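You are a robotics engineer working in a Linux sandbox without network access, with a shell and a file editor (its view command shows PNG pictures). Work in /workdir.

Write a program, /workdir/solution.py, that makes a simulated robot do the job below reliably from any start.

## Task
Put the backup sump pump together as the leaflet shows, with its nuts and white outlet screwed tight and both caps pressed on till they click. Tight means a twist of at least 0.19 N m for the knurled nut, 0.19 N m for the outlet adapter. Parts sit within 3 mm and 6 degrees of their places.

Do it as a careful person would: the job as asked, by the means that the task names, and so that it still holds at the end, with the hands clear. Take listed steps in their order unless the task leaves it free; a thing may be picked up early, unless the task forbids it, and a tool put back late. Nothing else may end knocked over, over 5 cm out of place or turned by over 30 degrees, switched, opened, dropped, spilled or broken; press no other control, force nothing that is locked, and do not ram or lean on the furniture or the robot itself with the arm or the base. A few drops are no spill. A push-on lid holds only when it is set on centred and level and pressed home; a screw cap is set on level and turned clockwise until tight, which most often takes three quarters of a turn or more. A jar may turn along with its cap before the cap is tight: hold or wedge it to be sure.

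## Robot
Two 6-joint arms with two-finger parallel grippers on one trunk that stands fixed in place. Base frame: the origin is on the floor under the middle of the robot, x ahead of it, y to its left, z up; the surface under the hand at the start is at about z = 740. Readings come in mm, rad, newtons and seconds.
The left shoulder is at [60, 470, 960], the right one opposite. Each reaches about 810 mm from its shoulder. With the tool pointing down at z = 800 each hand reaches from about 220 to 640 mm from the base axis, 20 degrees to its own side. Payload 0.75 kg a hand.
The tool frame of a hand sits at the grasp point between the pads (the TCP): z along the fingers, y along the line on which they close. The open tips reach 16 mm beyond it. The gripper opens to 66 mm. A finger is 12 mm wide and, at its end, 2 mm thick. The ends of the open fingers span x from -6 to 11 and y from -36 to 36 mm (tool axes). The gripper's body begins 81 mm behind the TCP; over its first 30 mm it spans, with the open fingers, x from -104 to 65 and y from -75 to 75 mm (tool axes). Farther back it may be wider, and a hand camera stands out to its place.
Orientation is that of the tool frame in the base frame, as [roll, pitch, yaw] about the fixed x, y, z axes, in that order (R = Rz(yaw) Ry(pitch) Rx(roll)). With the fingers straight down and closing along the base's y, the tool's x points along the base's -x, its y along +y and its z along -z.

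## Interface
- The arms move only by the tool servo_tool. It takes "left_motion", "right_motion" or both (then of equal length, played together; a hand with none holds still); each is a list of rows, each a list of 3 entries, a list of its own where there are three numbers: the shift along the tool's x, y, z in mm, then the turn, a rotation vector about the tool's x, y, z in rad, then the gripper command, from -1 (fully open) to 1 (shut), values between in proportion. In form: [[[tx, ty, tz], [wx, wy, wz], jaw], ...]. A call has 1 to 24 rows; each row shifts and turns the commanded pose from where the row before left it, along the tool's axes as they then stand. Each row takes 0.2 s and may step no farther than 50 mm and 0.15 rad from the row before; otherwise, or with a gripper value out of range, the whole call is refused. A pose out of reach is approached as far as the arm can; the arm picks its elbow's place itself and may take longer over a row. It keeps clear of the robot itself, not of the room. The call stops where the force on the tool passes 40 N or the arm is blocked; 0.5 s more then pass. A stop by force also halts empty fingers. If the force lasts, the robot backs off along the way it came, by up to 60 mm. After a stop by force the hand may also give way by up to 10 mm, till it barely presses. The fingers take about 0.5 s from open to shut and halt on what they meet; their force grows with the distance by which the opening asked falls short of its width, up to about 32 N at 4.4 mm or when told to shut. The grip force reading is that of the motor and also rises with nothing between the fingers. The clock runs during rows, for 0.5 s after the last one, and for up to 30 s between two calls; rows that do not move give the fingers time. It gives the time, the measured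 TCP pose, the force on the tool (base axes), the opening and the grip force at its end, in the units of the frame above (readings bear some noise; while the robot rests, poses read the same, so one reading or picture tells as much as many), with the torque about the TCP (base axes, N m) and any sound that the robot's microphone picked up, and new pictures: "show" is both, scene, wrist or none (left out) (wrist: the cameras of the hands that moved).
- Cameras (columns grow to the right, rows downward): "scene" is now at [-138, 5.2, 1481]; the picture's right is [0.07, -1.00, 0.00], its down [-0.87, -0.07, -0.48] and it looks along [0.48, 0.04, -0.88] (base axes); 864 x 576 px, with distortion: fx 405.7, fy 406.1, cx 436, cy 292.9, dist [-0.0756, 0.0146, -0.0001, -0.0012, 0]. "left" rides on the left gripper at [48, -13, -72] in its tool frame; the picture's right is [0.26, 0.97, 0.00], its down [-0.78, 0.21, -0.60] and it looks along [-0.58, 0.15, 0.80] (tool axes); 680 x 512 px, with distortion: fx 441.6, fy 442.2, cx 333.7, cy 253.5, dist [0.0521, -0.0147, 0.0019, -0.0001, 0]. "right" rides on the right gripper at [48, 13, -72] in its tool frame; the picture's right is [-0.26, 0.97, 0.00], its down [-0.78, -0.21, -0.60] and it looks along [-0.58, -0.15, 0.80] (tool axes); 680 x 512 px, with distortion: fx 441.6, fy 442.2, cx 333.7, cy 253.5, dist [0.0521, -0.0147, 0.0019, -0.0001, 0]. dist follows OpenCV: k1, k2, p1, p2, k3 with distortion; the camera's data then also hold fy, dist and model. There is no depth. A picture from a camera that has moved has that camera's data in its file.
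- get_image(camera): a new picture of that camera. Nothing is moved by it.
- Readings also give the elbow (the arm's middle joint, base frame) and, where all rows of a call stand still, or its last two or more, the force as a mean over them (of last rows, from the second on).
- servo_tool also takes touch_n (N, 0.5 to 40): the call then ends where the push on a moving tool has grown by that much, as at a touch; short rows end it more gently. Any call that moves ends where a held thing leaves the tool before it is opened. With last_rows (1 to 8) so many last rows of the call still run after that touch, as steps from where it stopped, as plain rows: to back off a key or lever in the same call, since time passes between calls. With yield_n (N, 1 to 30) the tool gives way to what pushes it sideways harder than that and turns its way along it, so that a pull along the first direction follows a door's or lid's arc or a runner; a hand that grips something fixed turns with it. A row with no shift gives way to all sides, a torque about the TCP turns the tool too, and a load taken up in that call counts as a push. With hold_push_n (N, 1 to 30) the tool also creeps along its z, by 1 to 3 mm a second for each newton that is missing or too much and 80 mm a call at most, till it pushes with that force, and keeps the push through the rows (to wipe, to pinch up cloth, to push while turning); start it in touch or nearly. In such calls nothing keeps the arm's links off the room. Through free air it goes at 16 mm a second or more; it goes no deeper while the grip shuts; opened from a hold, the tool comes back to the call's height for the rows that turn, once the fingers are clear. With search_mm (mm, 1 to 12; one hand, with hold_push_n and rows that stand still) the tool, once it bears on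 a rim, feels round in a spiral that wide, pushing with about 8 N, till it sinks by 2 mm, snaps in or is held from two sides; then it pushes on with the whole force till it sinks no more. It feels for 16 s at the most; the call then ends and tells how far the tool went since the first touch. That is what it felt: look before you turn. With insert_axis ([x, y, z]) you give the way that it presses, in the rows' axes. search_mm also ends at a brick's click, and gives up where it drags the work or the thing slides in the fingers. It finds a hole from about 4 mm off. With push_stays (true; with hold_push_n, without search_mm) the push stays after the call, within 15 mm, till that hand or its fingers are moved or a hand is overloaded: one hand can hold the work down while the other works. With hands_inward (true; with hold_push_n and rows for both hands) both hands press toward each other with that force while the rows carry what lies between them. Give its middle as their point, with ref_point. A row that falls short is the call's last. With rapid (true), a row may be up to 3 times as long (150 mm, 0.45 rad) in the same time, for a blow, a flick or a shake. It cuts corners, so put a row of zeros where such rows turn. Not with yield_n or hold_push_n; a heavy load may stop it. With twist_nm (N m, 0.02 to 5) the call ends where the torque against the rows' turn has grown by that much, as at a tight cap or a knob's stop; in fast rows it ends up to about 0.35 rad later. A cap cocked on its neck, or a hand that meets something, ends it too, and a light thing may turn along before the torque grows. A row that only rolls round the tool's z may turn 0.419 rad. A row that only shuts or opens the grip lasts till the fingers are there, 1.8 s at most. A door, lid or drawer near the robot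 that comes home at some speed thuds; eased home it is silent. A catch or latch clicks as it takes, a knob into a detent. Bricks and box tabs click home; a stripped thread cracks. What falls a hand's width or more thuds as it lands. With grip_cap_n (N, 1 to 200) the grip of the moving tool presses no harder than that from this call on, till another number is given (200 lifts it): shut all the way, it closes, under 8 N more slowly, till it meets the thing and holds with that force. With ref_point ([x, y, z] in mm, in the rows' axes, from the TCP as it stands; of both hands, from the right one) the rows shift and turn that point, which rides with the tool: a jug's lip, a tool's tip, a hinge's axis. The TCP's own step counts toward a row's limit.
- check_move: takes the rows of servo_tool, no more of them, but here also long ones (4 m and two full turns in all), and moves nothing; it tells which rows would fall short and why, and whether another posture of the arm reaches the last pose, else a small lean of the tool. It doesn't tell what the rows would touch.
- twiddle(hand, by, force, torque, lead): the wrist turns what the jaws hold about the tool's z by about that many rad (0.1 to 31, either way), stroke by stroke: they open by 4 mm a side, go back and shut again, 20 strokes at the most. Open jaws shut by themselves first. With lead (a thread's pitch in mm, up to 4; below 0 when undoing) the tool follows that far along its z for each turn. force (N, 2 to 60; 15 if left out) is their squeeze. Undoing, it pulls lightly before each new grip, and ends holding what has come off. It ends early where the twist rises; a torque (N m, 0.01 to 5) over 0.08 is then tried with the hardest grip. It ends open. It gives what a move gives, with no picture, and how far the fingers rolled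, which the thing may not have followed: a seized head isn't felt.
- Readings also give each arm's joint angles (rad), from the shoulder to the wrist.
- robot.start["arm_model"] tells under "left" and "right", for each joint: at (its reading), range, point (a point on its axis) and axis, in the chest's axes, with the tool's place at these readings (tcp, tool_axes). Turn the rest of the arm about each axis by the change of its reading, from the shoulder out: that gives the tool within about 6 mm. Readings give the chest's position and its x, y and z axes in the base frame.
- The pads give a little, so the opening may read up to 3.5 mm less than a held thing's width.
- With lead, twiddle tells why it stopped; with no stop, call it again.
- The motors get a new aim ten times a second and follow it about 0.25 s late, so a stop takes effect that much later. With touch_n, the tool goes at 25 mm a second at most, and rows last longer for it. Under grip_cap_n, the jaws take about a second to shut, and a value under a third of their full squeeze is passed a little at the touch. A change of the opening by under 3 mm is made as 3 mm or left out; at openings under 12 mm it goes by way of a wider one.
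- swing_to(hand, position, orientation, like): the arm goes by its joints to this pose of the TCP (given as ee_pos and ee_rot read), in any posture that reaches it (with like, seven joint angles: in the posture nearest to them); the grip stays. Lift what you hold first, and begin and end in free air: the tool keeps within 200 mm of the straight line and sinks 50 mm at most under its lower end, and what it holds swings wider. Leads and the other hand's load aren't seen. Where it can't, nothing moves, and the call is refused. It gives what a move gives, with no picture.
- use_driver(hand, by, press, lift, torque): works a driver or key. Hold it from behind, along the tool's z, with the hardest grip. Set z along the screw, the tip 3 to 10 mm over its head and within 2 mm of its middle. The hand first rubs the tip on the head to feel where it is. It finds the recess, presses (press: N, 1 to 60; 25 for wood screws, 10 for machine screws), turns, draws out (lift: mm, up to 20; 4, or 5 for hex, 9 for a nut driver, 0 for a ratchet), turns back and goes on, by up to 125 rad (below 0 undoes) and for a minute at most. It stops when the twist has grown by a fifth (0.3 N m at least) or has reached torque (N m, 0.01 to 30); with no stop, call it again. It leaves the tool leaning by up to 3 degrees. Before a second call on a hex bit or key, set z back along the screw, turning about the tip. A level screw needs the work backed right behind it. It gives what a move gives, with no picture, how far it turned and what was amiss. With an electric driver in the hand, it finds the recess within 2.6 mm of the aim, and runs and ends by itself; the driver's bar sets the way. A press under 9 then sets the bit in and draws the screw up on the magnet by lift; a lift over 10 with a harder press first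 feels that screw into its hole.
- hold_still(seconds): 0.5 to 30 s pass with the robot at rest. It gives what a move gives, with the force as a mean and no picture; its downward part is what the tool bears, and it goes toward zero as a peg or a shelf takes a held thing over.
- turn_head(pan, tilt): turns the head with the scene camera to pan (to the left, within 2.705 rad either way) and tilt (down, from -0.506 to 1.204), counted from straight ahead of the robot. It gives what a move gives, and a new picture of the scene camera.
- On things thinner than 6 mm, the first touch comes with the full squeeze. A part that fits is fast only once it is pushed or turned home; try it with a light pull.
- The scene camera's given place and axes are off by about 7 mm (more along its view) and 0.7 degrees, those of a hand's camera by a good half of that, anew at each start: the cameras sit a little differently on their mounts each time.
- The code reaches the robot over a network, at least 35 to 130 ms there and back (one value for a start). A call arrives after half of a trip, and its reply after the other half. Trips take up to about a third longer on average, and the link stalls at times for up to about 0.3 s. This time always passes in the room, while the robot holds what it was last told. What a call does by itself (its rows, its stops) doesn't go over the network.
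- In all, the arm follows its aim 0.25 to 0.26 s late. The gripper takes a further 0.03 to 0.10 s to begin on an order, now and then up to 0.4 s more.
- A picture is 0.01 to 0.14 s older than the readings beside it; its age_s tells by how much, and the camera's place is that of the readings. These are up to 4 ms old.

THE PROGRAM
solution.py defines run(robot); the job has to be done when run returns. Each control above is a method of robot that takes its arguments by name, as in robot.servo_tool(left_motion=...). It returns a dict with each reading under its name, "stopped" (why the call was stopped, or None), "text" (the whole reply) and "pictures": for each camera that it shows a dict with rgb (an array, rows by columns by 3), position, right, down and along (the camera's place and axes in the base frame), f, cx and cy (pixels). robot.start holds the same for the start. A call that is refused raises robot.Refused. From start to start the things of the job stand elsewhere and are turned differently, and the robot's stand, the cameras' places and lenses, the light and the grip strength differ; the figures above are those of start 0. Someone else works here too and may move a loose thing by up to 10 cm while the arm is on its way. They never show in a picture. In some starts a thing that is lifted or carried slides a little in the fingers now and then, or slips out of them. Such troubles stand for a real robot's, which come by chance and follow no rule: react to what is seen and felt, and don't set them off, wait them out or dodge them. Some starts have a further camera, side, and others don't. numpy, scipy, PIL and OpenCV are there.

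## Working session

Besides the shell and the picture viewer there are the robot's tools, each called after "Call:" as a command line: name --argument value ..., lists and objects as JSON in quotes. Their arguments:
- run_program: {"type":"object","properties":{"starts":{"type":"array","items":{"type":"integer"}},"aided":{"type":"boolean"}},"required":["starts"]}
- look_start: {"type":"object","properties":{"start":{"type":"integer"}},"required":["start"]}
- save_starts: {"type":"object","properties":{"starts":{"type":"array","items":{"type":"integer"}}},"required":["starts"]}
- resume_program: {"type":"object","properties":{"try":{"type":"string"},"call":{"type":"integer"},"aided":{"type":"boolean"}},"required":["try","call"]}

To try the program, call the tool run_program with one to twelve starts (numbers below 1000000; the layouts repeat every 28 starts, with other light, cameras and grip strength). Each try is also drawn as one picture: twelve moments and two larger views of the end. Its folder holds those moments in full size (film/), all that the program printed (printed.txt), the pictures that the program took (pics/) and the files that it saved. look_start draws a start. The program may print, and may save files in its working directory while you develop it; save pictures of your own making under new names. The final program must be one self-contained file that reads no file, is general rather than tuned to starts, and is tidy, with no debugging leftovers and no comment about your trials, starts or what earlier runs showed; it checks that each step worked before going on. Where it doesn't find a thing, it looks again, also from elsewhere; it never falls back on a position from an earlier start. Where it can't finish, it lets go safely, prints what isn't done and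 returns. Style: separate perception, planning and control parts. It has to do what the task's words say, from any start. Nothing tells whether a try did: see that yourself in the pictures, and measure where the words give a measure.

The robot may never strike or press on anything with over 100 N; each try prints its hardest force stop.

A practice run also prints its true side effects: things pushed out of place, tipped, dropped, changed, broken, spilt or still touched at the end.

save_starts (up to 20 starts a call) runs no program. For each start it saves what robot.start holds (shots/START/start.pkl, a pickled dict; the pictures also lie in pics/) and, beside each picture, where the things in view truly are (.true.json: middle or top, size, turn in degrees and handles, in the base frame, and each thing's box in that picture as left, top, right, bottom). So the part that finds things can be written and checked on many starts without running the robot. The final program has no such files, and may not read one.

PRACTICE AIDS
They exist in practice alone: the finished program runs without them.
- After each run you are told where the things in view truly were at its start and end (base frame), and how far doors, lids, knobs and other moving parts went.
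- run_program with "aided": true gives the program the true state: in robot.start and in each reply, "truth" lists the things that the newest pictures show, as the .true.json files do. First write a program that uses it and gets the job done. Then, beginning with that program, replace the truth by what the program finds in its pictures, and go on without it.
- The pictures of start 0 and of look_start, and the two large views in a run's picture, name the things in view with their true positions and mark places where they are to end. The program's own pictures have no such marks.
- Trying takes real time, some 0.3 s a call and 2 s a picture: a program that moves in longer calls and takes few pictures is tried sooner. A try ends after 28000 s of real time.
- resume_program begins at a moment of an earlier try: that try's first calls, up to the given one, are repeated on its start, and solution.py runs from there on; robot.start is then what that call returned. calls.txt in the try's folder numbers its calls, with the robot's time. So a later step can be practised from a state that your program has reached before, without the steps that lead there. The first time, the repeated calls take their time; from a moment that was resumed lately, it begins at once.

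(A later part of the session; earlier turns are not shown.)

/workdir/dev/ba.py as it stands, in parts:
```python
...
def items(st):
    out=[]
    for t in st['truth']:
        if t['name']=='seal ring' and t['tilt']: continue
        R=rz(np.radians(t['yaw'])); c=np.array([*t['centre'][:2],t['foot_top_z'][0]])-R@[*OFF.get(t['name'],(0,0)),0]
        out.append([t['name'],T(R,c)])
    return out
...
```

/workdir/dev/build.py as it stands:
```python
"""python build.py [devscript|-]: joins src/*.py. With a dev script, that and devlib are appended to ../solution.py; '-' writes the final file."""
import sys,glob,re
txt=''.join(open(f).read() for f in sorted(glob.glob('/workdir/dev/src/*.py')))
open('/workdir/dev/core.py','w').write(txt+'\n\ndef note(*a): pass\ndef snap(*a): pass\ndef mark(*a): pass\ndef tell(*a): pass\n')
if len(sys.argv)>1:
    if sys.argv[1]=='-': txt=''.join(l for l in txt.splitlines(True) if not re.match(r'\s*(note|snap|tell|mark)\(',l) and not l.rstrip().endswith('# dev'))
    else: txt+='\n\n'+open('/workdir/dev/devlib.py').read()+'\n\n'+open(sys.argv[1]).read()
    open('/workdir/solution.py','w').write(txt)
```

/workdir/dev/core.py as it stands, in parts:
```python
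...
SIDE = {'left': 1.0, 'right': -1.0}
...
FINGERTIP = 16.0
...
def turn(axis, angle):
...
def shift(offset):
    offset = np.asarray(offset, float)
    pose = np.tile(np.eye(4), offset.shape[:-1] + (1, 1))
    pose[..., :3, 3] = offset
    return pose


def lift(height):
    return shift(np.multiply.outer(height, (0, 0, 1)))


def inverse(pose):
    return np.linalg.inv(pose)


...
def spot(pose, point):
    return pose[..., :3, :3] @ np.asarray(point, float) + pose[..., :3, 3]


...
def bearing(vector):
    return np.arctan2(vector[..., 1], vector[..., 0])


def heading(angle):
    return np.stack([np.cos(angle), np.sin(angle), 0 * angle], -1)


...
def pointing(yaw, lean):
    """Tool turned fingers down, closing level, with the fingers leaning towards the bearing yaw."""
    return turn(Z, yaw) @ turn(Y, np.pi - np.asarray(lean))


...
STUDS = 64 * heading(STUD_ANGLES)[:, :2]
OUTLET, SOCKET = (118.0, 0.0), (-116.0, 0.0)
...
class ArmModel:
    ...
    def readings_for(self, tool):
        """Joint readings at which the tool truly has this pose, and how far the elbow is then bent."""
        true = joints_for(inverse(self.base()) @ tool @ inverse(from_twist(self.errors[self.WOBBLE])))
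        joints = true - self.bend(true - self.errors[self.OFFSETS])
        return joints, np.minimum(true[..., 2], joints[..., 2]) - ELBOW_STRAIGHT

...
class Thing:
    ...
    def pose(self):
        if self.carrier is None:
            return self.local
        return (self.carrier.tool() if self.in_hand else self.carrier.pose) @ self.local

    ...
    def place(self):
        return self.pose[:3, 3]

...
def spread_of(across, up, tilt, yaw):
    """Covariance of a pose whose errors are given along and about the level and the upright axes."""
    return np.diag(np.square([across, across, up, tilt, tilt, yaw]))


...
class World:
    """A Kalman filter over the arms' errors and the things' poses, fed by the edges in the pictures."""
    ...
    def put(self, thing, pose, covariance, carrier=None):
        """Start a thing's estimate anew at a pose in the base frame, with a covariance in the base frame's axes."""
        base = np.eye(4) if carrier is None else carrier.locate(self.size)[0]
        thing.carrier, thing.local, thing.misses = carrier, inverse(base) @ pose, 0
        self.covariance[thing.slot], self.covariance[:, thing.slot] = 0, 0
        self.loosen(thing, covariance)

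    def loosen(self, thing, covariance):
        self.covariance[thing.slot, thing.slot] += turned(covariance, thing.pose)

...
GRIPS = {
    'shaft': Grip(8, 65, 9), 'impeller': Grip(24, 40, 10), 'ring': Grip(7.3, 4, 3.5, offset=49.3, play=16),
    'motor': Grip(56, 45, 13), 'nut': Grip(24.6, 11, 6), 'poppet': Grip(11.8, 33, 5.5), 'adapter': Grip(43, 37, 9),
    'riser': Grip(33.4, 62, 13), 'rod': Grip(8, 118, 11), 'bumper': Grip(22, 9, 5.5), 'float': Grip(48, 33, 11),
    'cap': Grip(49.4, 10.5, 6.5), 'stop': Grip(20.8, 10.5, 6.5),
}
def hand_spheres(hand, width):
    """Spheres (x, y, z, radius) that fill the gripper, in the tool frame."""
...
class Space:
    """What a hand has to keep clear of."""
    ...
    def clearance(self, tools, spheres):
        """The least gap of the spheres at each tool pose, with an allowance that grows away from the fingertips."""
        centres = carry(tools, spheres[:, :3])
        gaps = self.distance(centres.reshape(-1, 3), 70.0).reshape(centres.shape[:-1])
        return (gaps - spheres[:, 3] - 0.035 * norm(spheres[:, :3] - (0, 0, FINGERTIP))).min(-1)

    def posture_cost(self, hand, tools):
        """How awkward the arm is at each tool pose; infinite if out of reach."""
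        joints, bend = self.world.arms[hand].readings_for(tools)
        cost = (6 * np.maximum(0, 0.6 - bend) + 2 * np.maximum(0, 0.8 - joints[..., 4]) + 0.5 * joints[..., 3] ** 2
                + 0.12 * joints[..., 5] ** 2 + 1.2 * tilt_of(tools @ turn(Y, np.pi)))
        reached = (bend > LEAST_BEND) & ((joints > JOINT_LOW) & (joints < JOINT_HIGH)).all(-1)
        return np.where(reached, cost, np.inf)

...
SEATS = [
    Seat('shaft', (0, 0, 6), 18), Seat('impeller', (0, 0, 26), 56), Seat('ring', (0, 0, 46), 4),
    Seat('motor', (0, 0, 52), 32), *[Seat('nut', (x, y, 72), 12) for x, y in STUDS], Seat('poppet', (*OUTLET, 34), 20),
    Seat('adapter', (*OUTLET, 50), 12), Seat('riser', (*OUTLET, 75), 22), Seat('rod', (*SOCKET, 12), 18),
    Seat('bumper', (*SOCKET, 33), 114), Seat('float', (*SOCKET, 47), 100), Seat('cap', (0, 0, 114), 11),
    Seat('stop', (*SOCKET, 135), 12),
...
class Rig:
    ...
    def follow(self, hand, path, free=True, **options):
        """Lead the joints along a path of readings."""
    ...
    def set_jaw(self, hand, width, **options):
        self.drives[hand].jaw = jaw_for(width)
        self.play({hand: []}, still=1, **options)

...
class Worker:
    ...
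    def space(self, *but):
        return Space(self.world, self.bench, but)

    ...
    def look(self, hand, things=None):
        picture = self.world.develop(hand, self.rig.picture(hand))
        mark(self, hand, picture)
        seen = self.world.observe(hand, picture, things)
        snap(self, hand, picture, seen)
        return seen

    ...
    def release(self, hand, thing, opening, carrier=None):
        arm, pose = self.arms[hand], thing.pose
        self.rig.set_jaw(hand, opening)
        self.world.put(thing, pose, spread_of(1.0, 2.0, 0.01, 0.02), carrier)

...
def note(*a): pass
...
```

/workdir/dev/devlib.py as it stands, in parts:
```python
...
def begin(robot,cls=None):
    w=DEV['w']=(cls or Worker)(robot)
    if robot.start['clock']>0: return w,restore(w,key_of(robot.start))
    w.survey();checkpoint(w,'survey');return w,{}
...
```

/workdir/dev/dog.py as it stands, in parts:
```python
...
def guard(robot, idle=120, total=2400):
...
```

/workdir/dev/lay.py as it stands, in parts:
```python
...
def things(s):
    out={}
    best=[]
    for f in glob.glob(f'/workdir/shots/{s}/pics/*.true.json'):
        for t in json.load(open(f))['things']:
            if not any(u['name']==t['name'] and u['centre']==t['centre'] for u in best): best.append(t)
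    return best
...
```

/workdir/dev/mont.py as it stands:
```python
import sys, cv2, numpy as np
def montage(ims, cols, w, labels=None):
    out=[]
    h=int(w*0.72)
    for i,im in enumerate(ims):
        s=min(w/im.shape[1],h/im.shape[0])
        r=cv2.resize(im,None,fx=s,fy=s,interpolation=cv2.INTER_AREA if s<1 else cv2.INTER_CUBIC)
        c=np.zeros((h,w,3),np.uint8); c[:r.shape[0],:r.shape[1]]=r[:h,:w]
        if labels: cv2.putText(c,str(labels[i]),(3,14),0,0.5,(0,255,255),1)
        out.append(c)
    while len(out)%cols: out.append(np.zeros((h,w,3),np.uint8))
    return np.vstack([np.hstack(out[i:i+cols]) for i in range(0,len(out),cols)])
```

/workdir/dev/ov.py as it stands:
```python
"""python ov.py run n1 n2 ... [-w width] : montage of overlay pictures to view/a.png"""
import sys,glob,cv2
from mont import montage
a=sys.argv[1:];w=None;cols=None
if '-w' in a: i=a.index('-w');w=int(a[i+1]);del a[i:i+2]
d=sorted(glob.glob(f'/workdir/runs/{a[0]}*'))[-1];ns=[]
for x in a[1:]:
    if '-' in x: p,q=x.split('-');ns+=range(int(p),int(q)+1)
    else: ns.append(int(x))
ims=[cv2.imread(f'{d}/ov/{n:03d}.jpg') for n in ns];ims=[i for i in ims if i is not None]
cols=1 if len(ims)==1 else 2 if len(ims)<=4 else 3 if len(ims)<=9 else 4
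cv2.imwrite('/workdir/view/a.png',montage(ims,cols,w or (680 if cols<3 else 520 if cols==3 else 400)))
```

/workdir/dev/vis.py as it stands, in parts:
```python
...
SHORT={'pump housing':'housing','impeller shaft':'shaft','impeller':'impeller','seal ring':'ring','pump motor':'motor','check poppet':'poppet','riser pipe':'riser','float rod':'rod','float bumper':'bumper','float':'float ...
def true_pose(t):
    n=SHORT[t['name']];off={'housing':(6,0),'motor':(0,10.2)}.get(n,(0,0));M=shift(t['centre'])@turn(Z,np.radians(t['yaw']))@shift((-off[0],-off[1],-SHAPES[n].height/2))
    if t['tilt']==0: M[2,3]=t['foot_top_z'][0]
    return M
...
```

```bash
cd /workdir/dev; cat > x4.py <<'E'
def run(robot):
    robot=guard(robot,total=2000)
    w,extra=begin(robot);rig=w.rig
    seat=SEATS[4];thing=w.world.things[6];hand=extra['hand'];arm=w.arms[hand]
    w.release(hand,thing,33,w.housing)
    def tool(a,z): return w.housing.pose@shift((*seat.place[:2],z))@turn(Z,a)@shift((0,0,11))@pointing(0,0)@shift((-1,0,6-FINGERTIP))
    A=np.radians(np.arange(-180,540,5.));T=tool(A,74)
    gap=w.space(thing).clearance(T,hand_spheres(hand,33));q=arm.readings_for(T)[0]
    note('gap',gap[:72:3]);note('q6',np.degrees(q[:72:3,5]))
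    now=bearing((inverse(w.housing.pose)@arm.tool())[:3,0]*-1);note('now',np.degrees(now))
    mid=np.radians(90)+np.pi*np.round((now-np.radians(90))/np.pi);a0,a1=mid+np.radians(55),mid-np.radians(55);z=78
    def sweep(a,b,**k): return rig.follow(hand,arm.readings_for(tool(np.linspace(a,b,int(abs(a-b)/.14)+2)[1:],z))[0],**k)
    sweep(now,a0);high=0
    for k in range(26):
        rig.set_jaw(hand,0,grip_cap_n=12 if high<2 else 20 if high<4 else 200);m0=rig.reply[hand+'_moment']
        sweep(a0,a1,free=False,still=1);r=rig.reply
        note('stroke',k,'M0',m0,'M',r[hand+'_moment'],'F',r[hand+'_ft_force'],'w',r[hand+'_gripper_width'],r[hand+'_finger_force'],'off',spot(inverse(w.housing.pose)@arm.tool(),(1,0,10))-(*seat.place[:2],z),r.get('sound'),r['stopped'])
        high+=abs(r[hand+'_moment'][2])>.15
        rig.set_jaw(hand,33,grip_cap_n=200)
        sweep(a1,a0,show=True)
        w.world.loosen(thing,spread_of(.1,.5,.005,0));w.look(hand)
        for t in rig.reply['truth']:
            if t['name']=='knurled nut' and t['centre'][2]>800 or t['name']=='pump motor': note('   TRUE',t['name'],t['foot_top_z'],t['yaw'],t['tilt'])
        z=thing.local[2,3];note('   est',thing.local[:3,3])
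        if high>=7: break
E
python build.py x4.py
```

```text
(no output)
```

Call:
resume_program --try "021_start3" --call 134 --aided true

```text
start 3: the program ran to its end; ended at 605 s after 106 calls; force stops 0; side effects: standby motor is still touched; picture: runs/022_start3/film.png
truly, at the start (base frame, mm): pump housing middle [414.0, 80.0, 782.0], turned -94.0 degrees; impeller shaft middle [540.0, -95.0, 782.0], turned -90.0 degrees; impeller middle [380.0, 580.0, 766.0], turned 141.0 degrees; seal ring middle [328.0, 386.0, 755.0], turned -86.0 degrees; pump motor middle [487.0, 347.0, 776.0], turned 168.0 degrees; check poppet middle [587.0, -158.0, 759.0], turned -55.0 degrees; riser pipe middle [303.0, -105.0, 780.0], turned 96.0 degrees; float rod middle [540.0, -215.0, 811.0], turned -90.0 degrees; float bumper middle [344.0, -283.0, 747.0], turned 70.0 degrees; float middle [643.0, -269.0, 765.0], turned 157.0 degrees; knurled nut middle [291.0, 170.0, 748.0], turned -72.0 degrees; knurled nut middle [449.0, -136.0, 748.0], turned -175.0 degrees; knurled nut middle [532.0, 209.0, 748.0], turned -113.0 degrees; terminal cap middle [603.0, 490.0, 750.0], turned -108.0 degrees; outlet adapter middle [347.0, -176.0, 763.0], turned -57.0 degrees; float stop middle [238.0, 66.0, 749.0], turned 77.0 degrees
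truly, at the end (base frame, mm): pump housing middle [414.0, 80.0, 782.0], turned -94.0 degrees; seal ring middle [414.0, 87.0, 789.0], turned -158.0 degrees; pump motor middle [425.0, 86.0, 829.0], turned -94.0 degrees; check poppet middle [587.0, -158.0, 759.0], turned -55.0 degrees; riser pipe middle [303.0, -105.0, 780.0], turned 96.0 degrees; float rod middle [540.0, -215.0, 811.0], turned -90.0 degrees; float bumper middle [344.0, -283.0, 747.0], turned 70.0 degrees; float middle [643.0, -269.0, 765.0], turned 157.0 degrees; knurled nut middle [291.0, 170.0, 748.0], turned -72.0 degrees; knurled nut middle [449.0, -136.0, 748.0], turned -175.0 degrees; knurled nut middle [478.0, 81.0, 820.0], turned 146.0 degrees; terminal cap middle [603.0, 490.0, 750.0], turned -108.0 degrees; outlet adapter middle [347.0, -176.0, 763.0], turned -57.0 degrees; float stop middle [238.0, 66.0, 749.0], turned 77.0 degrees; leaflet middle [750.0, 172.0, 873.0], turned -87.0 degrees; utility light switch middle [500.0, -546.0, 1204.0], turned to 50.0 degrees (shut 0.0, open 50.0)
truly, parts that move: utility light switch turns from 0 (shut) to 50 (open) degrees: 50 at the start, 50 to 50 on the way, 50 at the end
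```

```bash
cd /workdir; dev/lg | grep -v ' pic '
```

```text
 344.2 gap [ 0.1 -1.2 -0.9  2.3  8.2  9.9  9.9 10.   7.9  2.2 -1.  -1.2  0.1 -1.  -0.   3.8  9.9  9.9 10.  10.   9.6  3.6 -0.1 -1. ]
 344.2 q6 [-127.  -142.  -157.1 -172.1  172.8  157.8  142.8  127.8  112.8   97.8   82.8   67.9   52.9   38.    23.     8.    -6.9  -21.9  -36.9  -51.9  -66.9  -81.9  -96.9 -112. ]
 344.2 now 52.53
 352.5 stroke 0 M0 [-0.13, -0.15, 0.05] M [0.18, 0.23, 0.05] F [-2.7, 1.7, 3.2] w 23.8 10.7 off [ 0.6  0.4 12.4] None None
 357.1    TRUE pump motor [792.0, 865.0] -94.0 0
 357.1    TRUE knurled nut [818.0, 835.0] 136.0 0
 357.1    est [-0.8 64.3 74.8]
 362.5 stroke 1 M0 [0.19, 0.11, 0.0] M [-0.15, -0.09, 0.06] F [-13.2, 11.3, 4.0] w 24.2 11.2 off [-0.4 -0.5 14.2] None None
 366.9    TRUE pump motor [792.0, 865.0] -94.0 0
 366.9    TRUE knurled nut [817.0, 834.0] 26.0 0
 366.9    est [-1.  64.4 74.6]
 372.1 stroke 2 M0 [0.15, 0.13, -0.02] M [-0.1, -0.12, 0.07] F [-8.8, 6.7, 1.1] w 23.8 9.8 off [ 0.9  0.5 11.2] None None
 376.5    TRUE pump motor [792.0, 865.0] -94.0 0
 376.5    TRUE knurled nut [817.0, 834.0] -75.0 0
 376.5    est [-1.1 64.4 74.3]
 381.9 stroke 3 M0 [-0.18, -0.16, 0.04] M [0.04, 0.05, 0.06] F [-8.0, 6.8, 2.3] w 24.2 11.3 off [-0.5 -0.5 11. ] None None
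 386.3    TRUE pump motor [792.0, 865.0] -94.0 0
 386.3    TRUE knurled nut [817.0, 834.0] 176.0 0
 386.3    est [-1.1 64.4 74. ]
 391.5 stroke 4 M0 [0.21, 0.14, -0.03] M [0.27, 0.11, 0.0] F [5.3, -5.3, 7.4] w 23.8 11.4 off [ 1.1  0.9 11.2] None None
 395.9    TRUE pump motor [792.0, 865.0] -94.0 0
 395.9    TRUE knurled nut [816.0, 833.0] 76.0 0
 395.9    est [-1.2 64.4 73.7]
 401.2 stroke 5 M0 [-0.03, -0.03, 0.0] M [0.11, 0.13, 0.03] F [-2.7, 1.9, 3.1] w 24.2 11.2 off [ 0.2  0.4 11.2] None None
 405.6    TRUE pump motor [792.0, 865.0] -94.0 0
 405.6    TRUE knurled nut [816.0, 833.0] -33.0 0
 405.6    est [-1.3 64.4 73.5]
 410.8 stroke 6 M0 [-0.11, -0.16, -0.01] M [0.11, 0.21, 0.0] F [4.6, -5.5, 5.5] w 23.8 9.8 off [ 0.5  0.4 10.8] None None
 415.5    TRUE pump motor [792.0, 865.0] -94.0 0
 415.5    TRUE knurled nut [816.0, 833.0] -135.0 0
 415.5    est [-1.3 64.4 73.2]
 420.9 stroke 7 M0 [-0.14, -0.15, 0.02] M [0.22, 0.15, 0.01] F [2.0, -1.4, 5.8] w 24.2 11.1 off [ 0.1  0.2 11.2] None None
 425.3    TRUE pump motor [792.0, 865.0] -94.0 0
 425.3    TRUE knurled nut [816.0, 833.0] 115.0 0
 425.3    est [-1.4 64.4 73. ]
 431.2 stroke 8 M0 [0.23, 0.14, 0.01] M [0.04, 0.09, 0.05] F [-7.5, 7.0, 3.0] w 23.8 11.5 off [-0.9 -0.4 11.8] None None
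 435.6    TRUE pump motor [792.0, 865.0] -94.0 0
 435.6    TRUE knurled nut [815.0, 832.0] 16.0 0
 435.6    est [-1.4 64.4 72.6]
 440.9 stroke 9 M0 [0.15, 0.07, -0.05] M [-0.15, -0.11, 0.01] F [-13.7, 11.0, 2.6] w 24.2 10.7 off [-0.4 -0.3 11.4] None None
 445.4    TRUE pump motor [792.0, 865.0] -94.0 0
 445.4    TRUE knurled nut [815.0, 832.0] -93.0 0
 445.4    est [-1.5 64.4 72.4]
 450.7 stroke 10 M0 [0.15, 0.04, -0.02] M [-0.12, -0.09, 0.0] F [-12.9, 10.3, 2.2] w 24.0 9.5 off [ 0.4  0.1 11.5] None None
 455.1    TRUE pump motor [792.0, 865.0] -94.0 0
 455.1    TRUE knurled nut [815.0, 832.0] 162.0 0
 455.1    est [-1.5 64.4 71.9]
 460.5 stroke 11 M0 [0.26, 0.12, 0.01] M [-0.02, -0.14, 0.09] F [-15.4, 12.5, 3.1] w 24.0 10.4 off [ 0.4  0.4 10.8] None None
 464.9    TRUE pump motor [792.0, 865.0] -94.0 0
 464.9    TRUE knurled nut [814.0, 831.0] 52.0 0
 464.9    est [-1.5 64.4 71.8]
 470.4 stroke 12 M0 [-0.2, -0.12, 0.01] M [0.27, 0.12, -0.05] F [5.7, -5.5, 9.4] w 24.0 10.3 off [ 2.1  1.4 11.2] None None
 474.8    TRUE pump motor [792.0, 865.0] -94.0 0
 474.8    TRUE knurled nut [814.0, 831.0] -44.0 0
 474.8    est [-1.5 64.3 71.6]
 480.1 stroke 13 M0 [-0.01, -0.08, 0.03] M [0.0, 0.02, 0.07] F [-7.2, 6.0, 3.3] w 23.8 11.5 off [ 1.2  0.8 12.1] None None
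 484.6    TRUE pump motor [792.0, 865.0] -94.0 0
 484.6    TRUE knurled nut [814.0, 831.0] -162.0 0
 484.6    est [-1.5 64.3 71.2]
 490.4 stroke 14 M0 [0.17, 0.1, -0.06] M [-0.16, -0.16, 0.09] F [-8.4, 7.0, 1.6] w 23.8 11.7 off [ 1.5  1.2 11.2] None None
 494.8    TRUE pump motor [792.0, 865.0] -94.0 0
 494.8    TRUE knurled nut [813.0, 830.0] 78.0 0
 494.8    est [-1.6 64.3 70.9]
 500.1 stroke 15 M0 [0.17, 0.1, -0.01] M [0.14, 0.04, 0.0] F [-5.9, 5.8, 3.5] w 24.4 9.9 off [ 0.3  0.4 11.8] None None
 505.1    TRUE pump motor [792.0, 865.0] -94.0 0
 505.1    TRUE knurled nut [813.0, 830.0] -30.0 0
 505.1    est [-1.6 64.3 70.7]
 510.4 stroke 16 M0 [0.28, 0.15, -0.03] M [0.0, -0.19, 0.02] F [-11.3, 11.0, 2.3] w 23.8 10.3 off [ 0.6  0.4 11.2] None None
 514.8    TRUE pump motor [792.0, 865.0] -94.0 0
 514.8    TRUE knurled nut [813.0, 830.0] -134.0 0
 514.8    est [-1.6 64.3 70.2]
 520.2 stroke 17 M0 [0.25, 0.16, -0.04] M [-0.11, -0.16, 0.04] F [13.8, -12.2, -0.7] w 23.8 9.8 off [1.  0.8 6.9] None None
 524.6    TRUE pump motor [792.0, 865.0] -94.0 0
 524.6    TRUE knurled nut [813.0, 830.0] 107.0 0
 524.6    est [-1.6 64.3 70. ]
 530.5 stroke 18 M0 [-0.17, -0.11, 0.05] M [0.07, 0.23, 0.03] F [-2.3, 2.5, 4.5] w 23.8 11.6 off [ 2.7  1.9 11.1] None None
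 535.0    TRUE pump motor [792.0, 865.0] -94.0 0
 535.0    TRUE knurled nut [812.0, 829.0] -12.0 0
 535.0    est [-1.7 64.3 69.7]
 540.4 stroke 19 M0 [0.13, 0.07, -0.04] M [-0.02, 0.06, 0.05] F [-9.6, 7.9, 2.8] w 24.2 11.2 off [ 1.2  1.  13.3] None None
 544.8    TRUE pump motor [792.0, 865.0] -94.0 0
 544.8    TRUE knurled nut [812.0, 829.0] -112.0 0
 544.8    est [-1.7 64.3 69.3]
 550.2 stroke 20 M0 [-0.16, -0.16, 0.02] M [0.02, -0.11, 0.08] F [3.5, -3.7, 4.1] w 23.8 11.1 off [3.3 2.3 9.8] None None
 554.6    TRUE pump motor [792.0, 866.0] -94.0 0
 554.6    TRUE knurled nut [812.0, 829.0] -161.0 0
 554.6    est [-1.7 64.3 69.1]
 560.0 stroke 21 M0 [0.25, 0.15, -0.06] M [0.06, 0.09, 0.13] F [-1.0, 0.1, 3.2] w 23.8 9.3 off [ 3.4  2.5 11.1] None None
 564.4    TRUE pump motor [791.0, 868.0] -94.0 2
 564.4    TRUE knurled nut [812.0, 829.0] 170.0 0
 564.4    est [-1.7 64.3 69. ]
 570.0 stroke 22 M0 [0.26, 0.14, 0.0] M [0.21, 0.32, 0.18] F [18.0, -16.6, -6.7] w 23.8 11.2 off [-1.  -0.3  4.9] None None
 574.5    TRUE pump motor [791.0, 867.0] -94.0 1
 574.5    TRUE knurled nut [812.0, 829.0] 168.0 0
 574.5    est [-1.7 64.2 69. ]
 579.9 stroke 23 M0 [-0.2, -0.11, 0.01] M [0.14, 0.12, 0.03] F [16.1, -14.7, -6.9] w 24.2 12.3 off [0.2 0.4 4.9] None None
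 584.6    TRUE pump motor [791.0, 867.0] -94.0 1
 584.6    TRUE knurled nut [812.0, 829.0] 165.0 0
 584.6    est [-1.7 64.2 69.1]
 590.5 stroke 24 M0 [-0.07, -0.12, 0.03] M [0.18, 0.11, 0.07] F [9.2, -9.3, 3.4] w 23.8 10.3 off [0.6 0.5 4. ] None None
 594.9    TRUE pump motor [791.0, 868.0] -94.0 1
 594.9    TRUE knurled nut [812.0, 829.0] 143.0 0
 594.9    est [-1.7 64.2 69.1]
 600.1 stroke 25 M0 [-0.18, -0.08, 0.04] M [0.18, 0.18, 0.02] F [0.4, -0.2, 6.6] w 24.0 11.1 off [0.4 0.3 8. ] None None
 604.7    TRUE pump motor [791.0, 867.0] -94.0 1
 604.7    TRUE knurled nut [812.0, 829.0] 146.0 0
 604.7    est [-1.7 64.2 69. ]
```

```bash
cd /workdir/dev; python ov.py 022 1 18 22 26 -w 680; python - <<'E'
from lay import things
for t in things(3): print(t['name'],t.get('size'),{k:v for k,v in t.items() if k not in('name','size','centre','box','yaw','tilt','foot_top_z')})
E
```

```text
pump housing [274.0, 152.0, 84.0] {}
impeller shaft [8.0, 8.0, 76.0] {}
impeller [76.0, 76.0, 52.0] {}
seal ring [106.0, 106.0, 6.0] {}
pump motor [133.0, 130.0, 73.0] {}
check poppet [27.0, 27.0, 38.0] {}
riser pipe [33.0, 33.0, 80.0] {}
float rod [12.0, 12.0, 135.0] {}
float bumper [22.0, 22.0, 14.0] {}
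float [48.0, 48.0, 50.0] {}
knurled nut [25.0, 25.0, 17.0] {}
knurled nut [25.0, 25.0, 17.0] {}
knurled nut [25.0, 25.0, 17.0] {}
terminal cap [50.0, 50.0, 20.0] {}
outlet adapter [52.0, 52.0, 47.0] {}
float stop [21.0, 21.0, 19.0] {}
```

View /workdir/view/a.png

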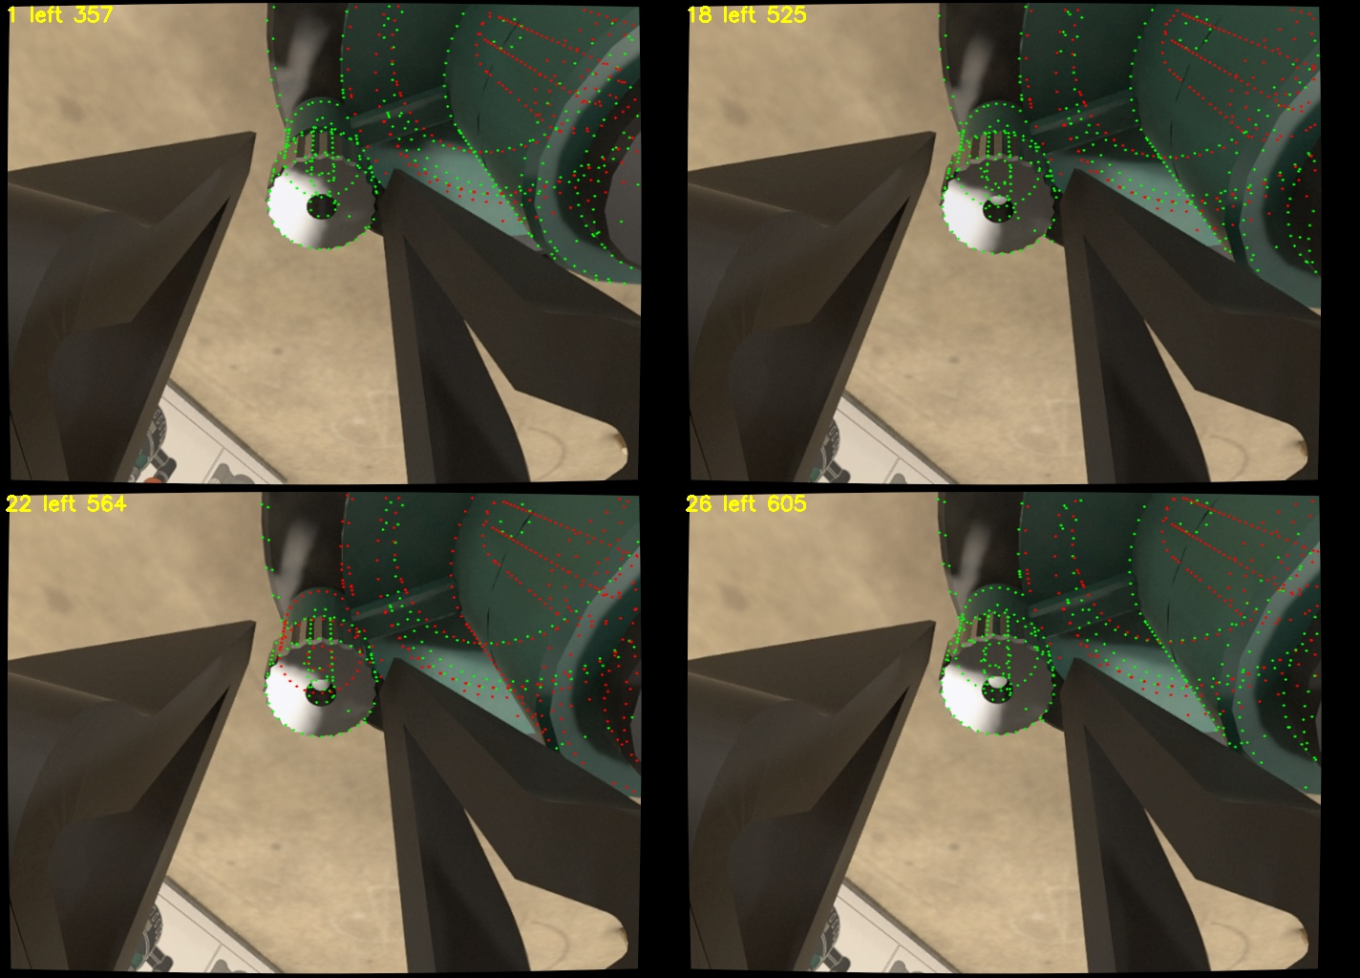

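```bash
cd /workdir/dev; cat t10.py | head -30; cat > t14.py <<'E'
from vis import *
import core
class FB:
    def __init__(s,leaf): s.leaf=leaf;s.room=None
    def at(s,l,p): return s.leaf-p[...,0]
AZ=np.radians(np.arange(0,360,5.))
def longest(ok):
    if ok.all(): return len(ok)
    k=np.argmin(ok);o=np.roll(ok,-k);lab,n=ndimage.label(o)
    return max(np.bincount(lab[o])) if n else 0
for s in range(28):
    T=[t for t in true_things(s) if t['name'] in SHORT];H=true_pose([t for t in T if t['name']=='pump housing'][0])
    w=World(['housing','motor']);w.put(w['housing'],H,np.eye(6));w.put(w['motor'],H@lift(52),np.eye(6))
    sp=Space(w,FB(2000));out=[]
    for name,pl,hgt,dep in [('nut',(x,y,72),11.5,5.5) for x,y in STUDS]+[('adapter',(*OUTLET,50),37,9)]:
        res=[]
        for hand in SIDE:
            sph=hand_spheres(hand,GRIPS[name].width+7)
            for lean in (0,10,15,20,25,30,35,40,45,50,55,60,-20,-30,-40,-50):
                tools=H@shift(pl)@turn(Z,AZ)@shift((0,0,hgt))@pointing(0,np.radians(lean))@shift((-2,0,dep-16))
                ok=np.isfinite(sp.posture_cost(hand,tools))
                if ok.any(): ok[ok]=sp.clearance(tools[ok],sph)>1.5
                res.append((max(longest(ok)-1,0)*5,hand[0],lean))
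        b=max(res,key=lambda r:min(r[0],80)-abs(r[2])*0.8-100*(r[0]<20));out.append('%3d %s %3d'%b)
    print('%2d'%s,' | '.join(out),'   ',H[:2,3].round())
E
OMP_NUM_THREADS=1 python t14.py
```

```text
import sys;sys.path.insert(0,'/workdir')
from solution import *
import solution
def note(*a): print(*a)
solution.note=note
class R: pass
for s in map(int,sys.argv[1:]):
    r=R();r.start=pickle.load(open(f'/workdir/shots/{s}/start.pkl','rb'));r.start['truth']=true_things(s)
    w=Worker(r);from_truth(w,r);t0=time.time();print('---',s)
    for seat,thing in list(zip(SEATS,w.world.things[1:])):
        goal=w.housing.pose@shift(seat.place);depth={'ring':4,'nut':12,'bumper':60}.get(seat.name,0)
        leg=plan_leg(w.space(),thing,goal@lift(depth),seat.entry+25-depth,LEANS[:1] if seat.name=='nut' else LEANS)
        if leg is None: print(seat.name,None)
        w.world.put(thing,goal,spread_of(1,1,.01,.01),w.housing)
    print(time.time()-t0)
 0  80 r   0 | 100 r   0 |  95 l   0 | 325 l   0     [445. -24.]
 1  20 l  20 |  80 l   0 | 120 r  10 | 325 r   0     [476.  40.]
 2  35 l  20 |  80 l   0 |  70 l  25 |  85 r  25     [524. 112.]
 3 100 l   0 |  80 l   0 | 100 l   0 | 330 r   0     [414.  86.]
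 4  35 l  20 |  80 l   0 |  55 l   0 |  95 l  30     [546. 139.]
 5  45 l  15 |  80 l   0 | 100 l   0 |  90 l  25     [516. 117.]
 6  85 l   0 |  45 r  40 | 100 l   0 | 325 l   0     [513.  69.]
 7   0 l   0 |  80 l   0 |  90 r  25 |  95 r  15     [526.  72.]
 8  55 l  15 |  80 l   0 | 100 l   0 |  80 l  20     [505. 120.]
 9  80 l   0 |  60 l  15 | 100 l   0 | 330 l   0     [520. 141.]
10   0 l   0 | 115 l  10 |  80 r  35 |  85 r  30     [578.  56.]
11  70 l  10 |  80 l   0 | 100 l   0 | 160 l  10     [510. 148.]
12  90 l  25 |  45 r  40 |  55 l  40 | 110 l  10     [572.   9.]
13  25 l  40 |  80 l   0 |  80 r  15 |  80 r  20     [522.  20.]
14   0 l   0 |  80 l   0 |  90 r  10 | 155 r  10     [523.  28.]
15  20 l  20 |  80 l   0 |  85 r  30 |  85 r  20     [524.  93.]
16   0 l   0 |  85 l  35 | 105 r  10 | 330 r   0     [583. -45.]
17   0 l   0 |  80 l   0 | 105 r  15 | 170 r  10     [509.  49.]
18  40 l  15 |  80 l   0 |  85 r  25 |  80 r  15     [503.  95.]
19  35 l  20 |  80 l   0 |  75 l   0 | 100 r  10     [502.  87.]
20   0 l   0 |  80 l  10 |  75 r  40 |  85 r  35     [595.  62.]
21   0 l   0 | 120 l  10 |  40 l  40 |  55 r  45     [603. 105.]
22   0 l   0 | 100 l  15 |  40 l  40 |  35 r  45     [629. 106.]
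23  60 l  15 |  80 l   0 | 100 l   0 |  85 l  15     [518. 146.]
24  80 l   0 | 100 l   0 |  70 l  10 | 105 l  15     [449.  92.]
25  20 l  20 |  80 l   0 | 115 r  10 | 325 r   0     [484.  49.]
26   0 l   0 | 100 l  15 |  85 r  30 |  90 r  20     [583.  38.]
27 100 l   0 |  80 l   0 | 100 l   0 | 150 l  10     [485. 159.]
```

```bash
cd /workdir/dev; cat > t15.py <<'E'
from vis import *
class FB:
    def __init__(s,leaf): s.leaf=leaf;s.room=None
    def at(s,l,p): return s.leaf-p[...,0]
AZ=np.radians(np.arange(0,360,5.))
def longest(ok):
    if ok.all(): return len(ok)
    k=np.argmin(ok);o=np.roll(ok,-k);lab,n=ndimage.label(o)
    return max(np.bincount(lab[o])) if n else 0
w=World(['housing','motor']);H=lift(740.);w.put(w['housing'],H,np.eye(6));w.put(w['motor'],H@lift(52),np.eye(6));sp=Space(w,FB(2000));sp.distance0=sp.distance
H=shift((500,0,740));w.put(w['housing'],H,np.eye(6));w.put(w['motor'],H@lift(52),np.eye(6));sp=Space(w,FB(2000))
LE=np.array((0,10,17,24,30,36,42));tab=[]
for name,pl,hgt,dep in [('nut',(x,y,72),11.5,5.5) for x,y in STUDS]+[('adapter',(*OUTLET,50),37,9)]:
    loc=np.array([shift(pl)@turn(Z,AZ)@shift((0,0,hgt))@pointing(0,np.radians(l))@shift((-2,0,dep-16)) for l in LE])
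    tab.append((loc,sp.clearance(H@loc,hand_spheres('left',GRIPS[name].width+7))>1.5))
def worst(H):
    out=[]
    for loc,clear in tab:
        res=[((max(longest(o)-1,0))*5,l) for hand in SIDE for o,l in zip(np.isfinite(sp.posture_cost(hand,H@loc))&clear,LE)]
        out.append(max(res,key=lambda r:min(r[0],80)-abs(r[1])*0.8-100*(r[0]<20)))
    return '%3d/%2d'%(min(o[0] for o in out),max(o[1] for o in out))
R=(-90,-75,-60,-45,-30,-15,0,15,30,45,60,75,90);print('                      ',*['%6d'%r for r in R])
for s in range(28):
    T=[t for t in true_things(s) if t['name'] in SHORT];H=true_pose([t for t in T if t['name']=='pump housing'][0])
    print('%2d %4d %4d yaw %4d  '%(s,*H[:2,3],np.degrees(bearing(H[:3,0]))),*[worst(H@turn(Z,np.radians(r))) for r in R],' drag',*[worst(shift(heading(np.radians(165.))*d)@H) for d in (40,80,120)])
E
OMP_NUM_THREADS=1 python t15.py
```

```text
                          -90    -75    -60    -45    -30    -15      0     15     30     45     60     75     90
 0  445  -23 yaw  102    30/36  30/30  30/17  30/17  60/24  85/24  80/ 0  60/24  30/17  30/17  30/17  30/17  60/24  drag  95/ 0  90/ 0  85/ 0
 1  476   39 yaw  -93    50/36  65/24  80/36  60/36  40/42  20/24  20/24  30/42  50/36  65/24  80/36  55/42  40/42  drag  55/10  80/ 0  80/ 0
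 2  524  111 yaw  -92    25/42  60/42  35/17  40/17  40/17  35/17  30/36  30/42  25/42  20/42   0/17  20/36  40/30  drag  70/17  80/ 0  80/ 0
 3  414   85 yaw  -94    80/ 0  80/ 0  80/ 0 100/ 0  85/ 0  80/ 0  80/ 0  80/ 0  80/10  80/17  80/17 100/17  85/10  drag  80/ 0  80/ 0  80/ 0
 4  546  138 yaw  -91    30/17  30/24  30/17  35/17  35/17  35/17  30/30  30/36  30/36  20/36   0/17   0/17  35/30  drag  70/17  80/ 0  80/ 0
 5  516  116 yaw  -92    45/42  45/17  45/17  50/17  50/17  50/17  45/24  40/42  45/42  35/30  30/30  45/30  50/30  drag  80/10  80/ 0  80/ 0
 6  512   69 yaw   96    20/36  20/30   0/24  30/36  45/30  70/36  50/42  20/24  20/24  20/24   0/24  30/36  45/30  drag  50/17  70/10  95/ 0
 7  526   71 yaw  -91    35/36  60/42  55/42  20/24  20/24   0/24   0/24   0/30  35/42  50/42   0/42   0/24  20/36  drag  40/17  80/ 0  80/ 0
 8  505  120 yaw  -90    55/10  45/10  50/17  50/17  50/17  50/17  45/24  55/30  55/30  45/30  50/30  50/30  50/30  drag  80/10  80/ 0  80/ 0
 9  519  141 yaw   80    50/30  50/30  45/17  50/10  55/10  55/10  45/10  45/10  50/17  50/17  45/10  50/10  55/10  drag  80/ 0  80/ 0  80/ 0
10  578   55 yaw  -85    20/42  40/42   0/36   0/30   0/36   0/36   0/36   0/42  20/42   0/42   0/36   0/30   0/36  drag   0/30  25/17  70/10
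11  509  147 yaw -108    70/10  80/ 0  70/10  70/10  70/10  70/10  70/10  70/17  70/24  80/30  70/30  70/30  70/30  drag  80/ 0  80/ 0  80/ 0
12  572    9 yaw   92     0/24   0/17   0/17   0/42   0/30  30/42  45/42  20/42   0/24   0/17   0/17   0/24   0/30  drag  55/36  70/36  75/24
13  522   20 yaw  -63    70/36  45/36  25/42   0/10   0/10   0/10  25/36  45/36  60/42   0/36   0/42   0/42   0/36  drag  45/36  50/10  80/ 0
14  522   27 yaw  -89    35/42  55/36  60/36  40/42   0/10   0/10   0/10   0/17  35/42  55/42  45/42   0/42   0/10  drag   0/10  45/10  80/ 0
15  523   92 yaw  -89    45/36  60/42  45/42  20/24  20/24  20/24  20/30  20/36  45/42   0/42   0/42   0/24  20/36  drag  60/17  80/10  80/ 0
16  582  -45 yaw  -99     0/30   0/36   0/36  40/42  25/42   0/42   0/36   0/30   0/30   0/36   0/42   0/42   0/42  drag   0/24   0/10  20/36
17  509   48 yaw  -94    35/36  55/36  65/36  50/42  25/42   0/17   0/17   0/17  35/36  55/36  55/42   0/42  25/42  drag  40/17  65/ 0  80/ 0
18  502   94 yaw  -87    45/30  70/42  45/17  50/17  50/17  40/17  40/24  30/30  45/42  40/42  25/30  50/30  50/30  drag  80/10  80/10  80/ 0
19  501   86 yaw  -95    30/30  65/36  65/42  45/17  45/17  40/17  35/17  35/24  30/30  65/42  25/42  25/30  45/30  drag  70/10  80/ 0  80/ 0
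20  595   61 yaw  -94     0/42  25/42   0/36   0/36   0/36   0/42   0/42   0/42   0/42   0/42   0/36   0/36   0/36  drag   0/30  20/24  50/10
21  602  104 yaw  -88     0/ 0   0/36   0/36   0/36   0/36   0/42   0/42   0/42   0/ 0   0/36   0/36   0/36   0/30  drag   0/42  40/30  80/17
22  629  105 yaw  -93     0/10   0/10   0/42   0/36   0/42   0/42   0/42   0/42   0/10   0/10   0/42   0/36   0/36  drag   0/42  20/30  55/17
23  518  145 yaw  -93    65/10  60/10  55/10  55/10  55/10  55/10  55/17  60/24  65/30  60/30  55/30  55/30  55/30  drag  80/10  80/ 0  80/ 0
24  449   92 yaw    7    80/10  80/17  75/24  70/30  70/24  70/24  70/17  70/10  80/ 0  80/ 0  75/ 0  70/10  70/10  drag  80/ 0  80/ 0  80/ 0
25  483   48 yaw  -89    55/36  70/24  70/36  45/36  20/24  20/24  20/24  20/17  55/36  70/30  70/42  25/36  20/30  drag  55/10  80/ 0  80/ 0
26  582   37 yaw  -98     0/36  20/42  40/42  20/42   0/36   0/30   0/30   0/30   0/42  20/42   0/42   0/42   0/36  drag   0/24   0/17  50/17
27  485  158 yaw  -91    80/ 0  80/ 0  80/ 0  90/ 0  95/ 0  80/ 0  80/10  75/10  80/17  80/24  80/24  80/17  95/17  drag  80/ 0  80/ 0  80/ 0
```

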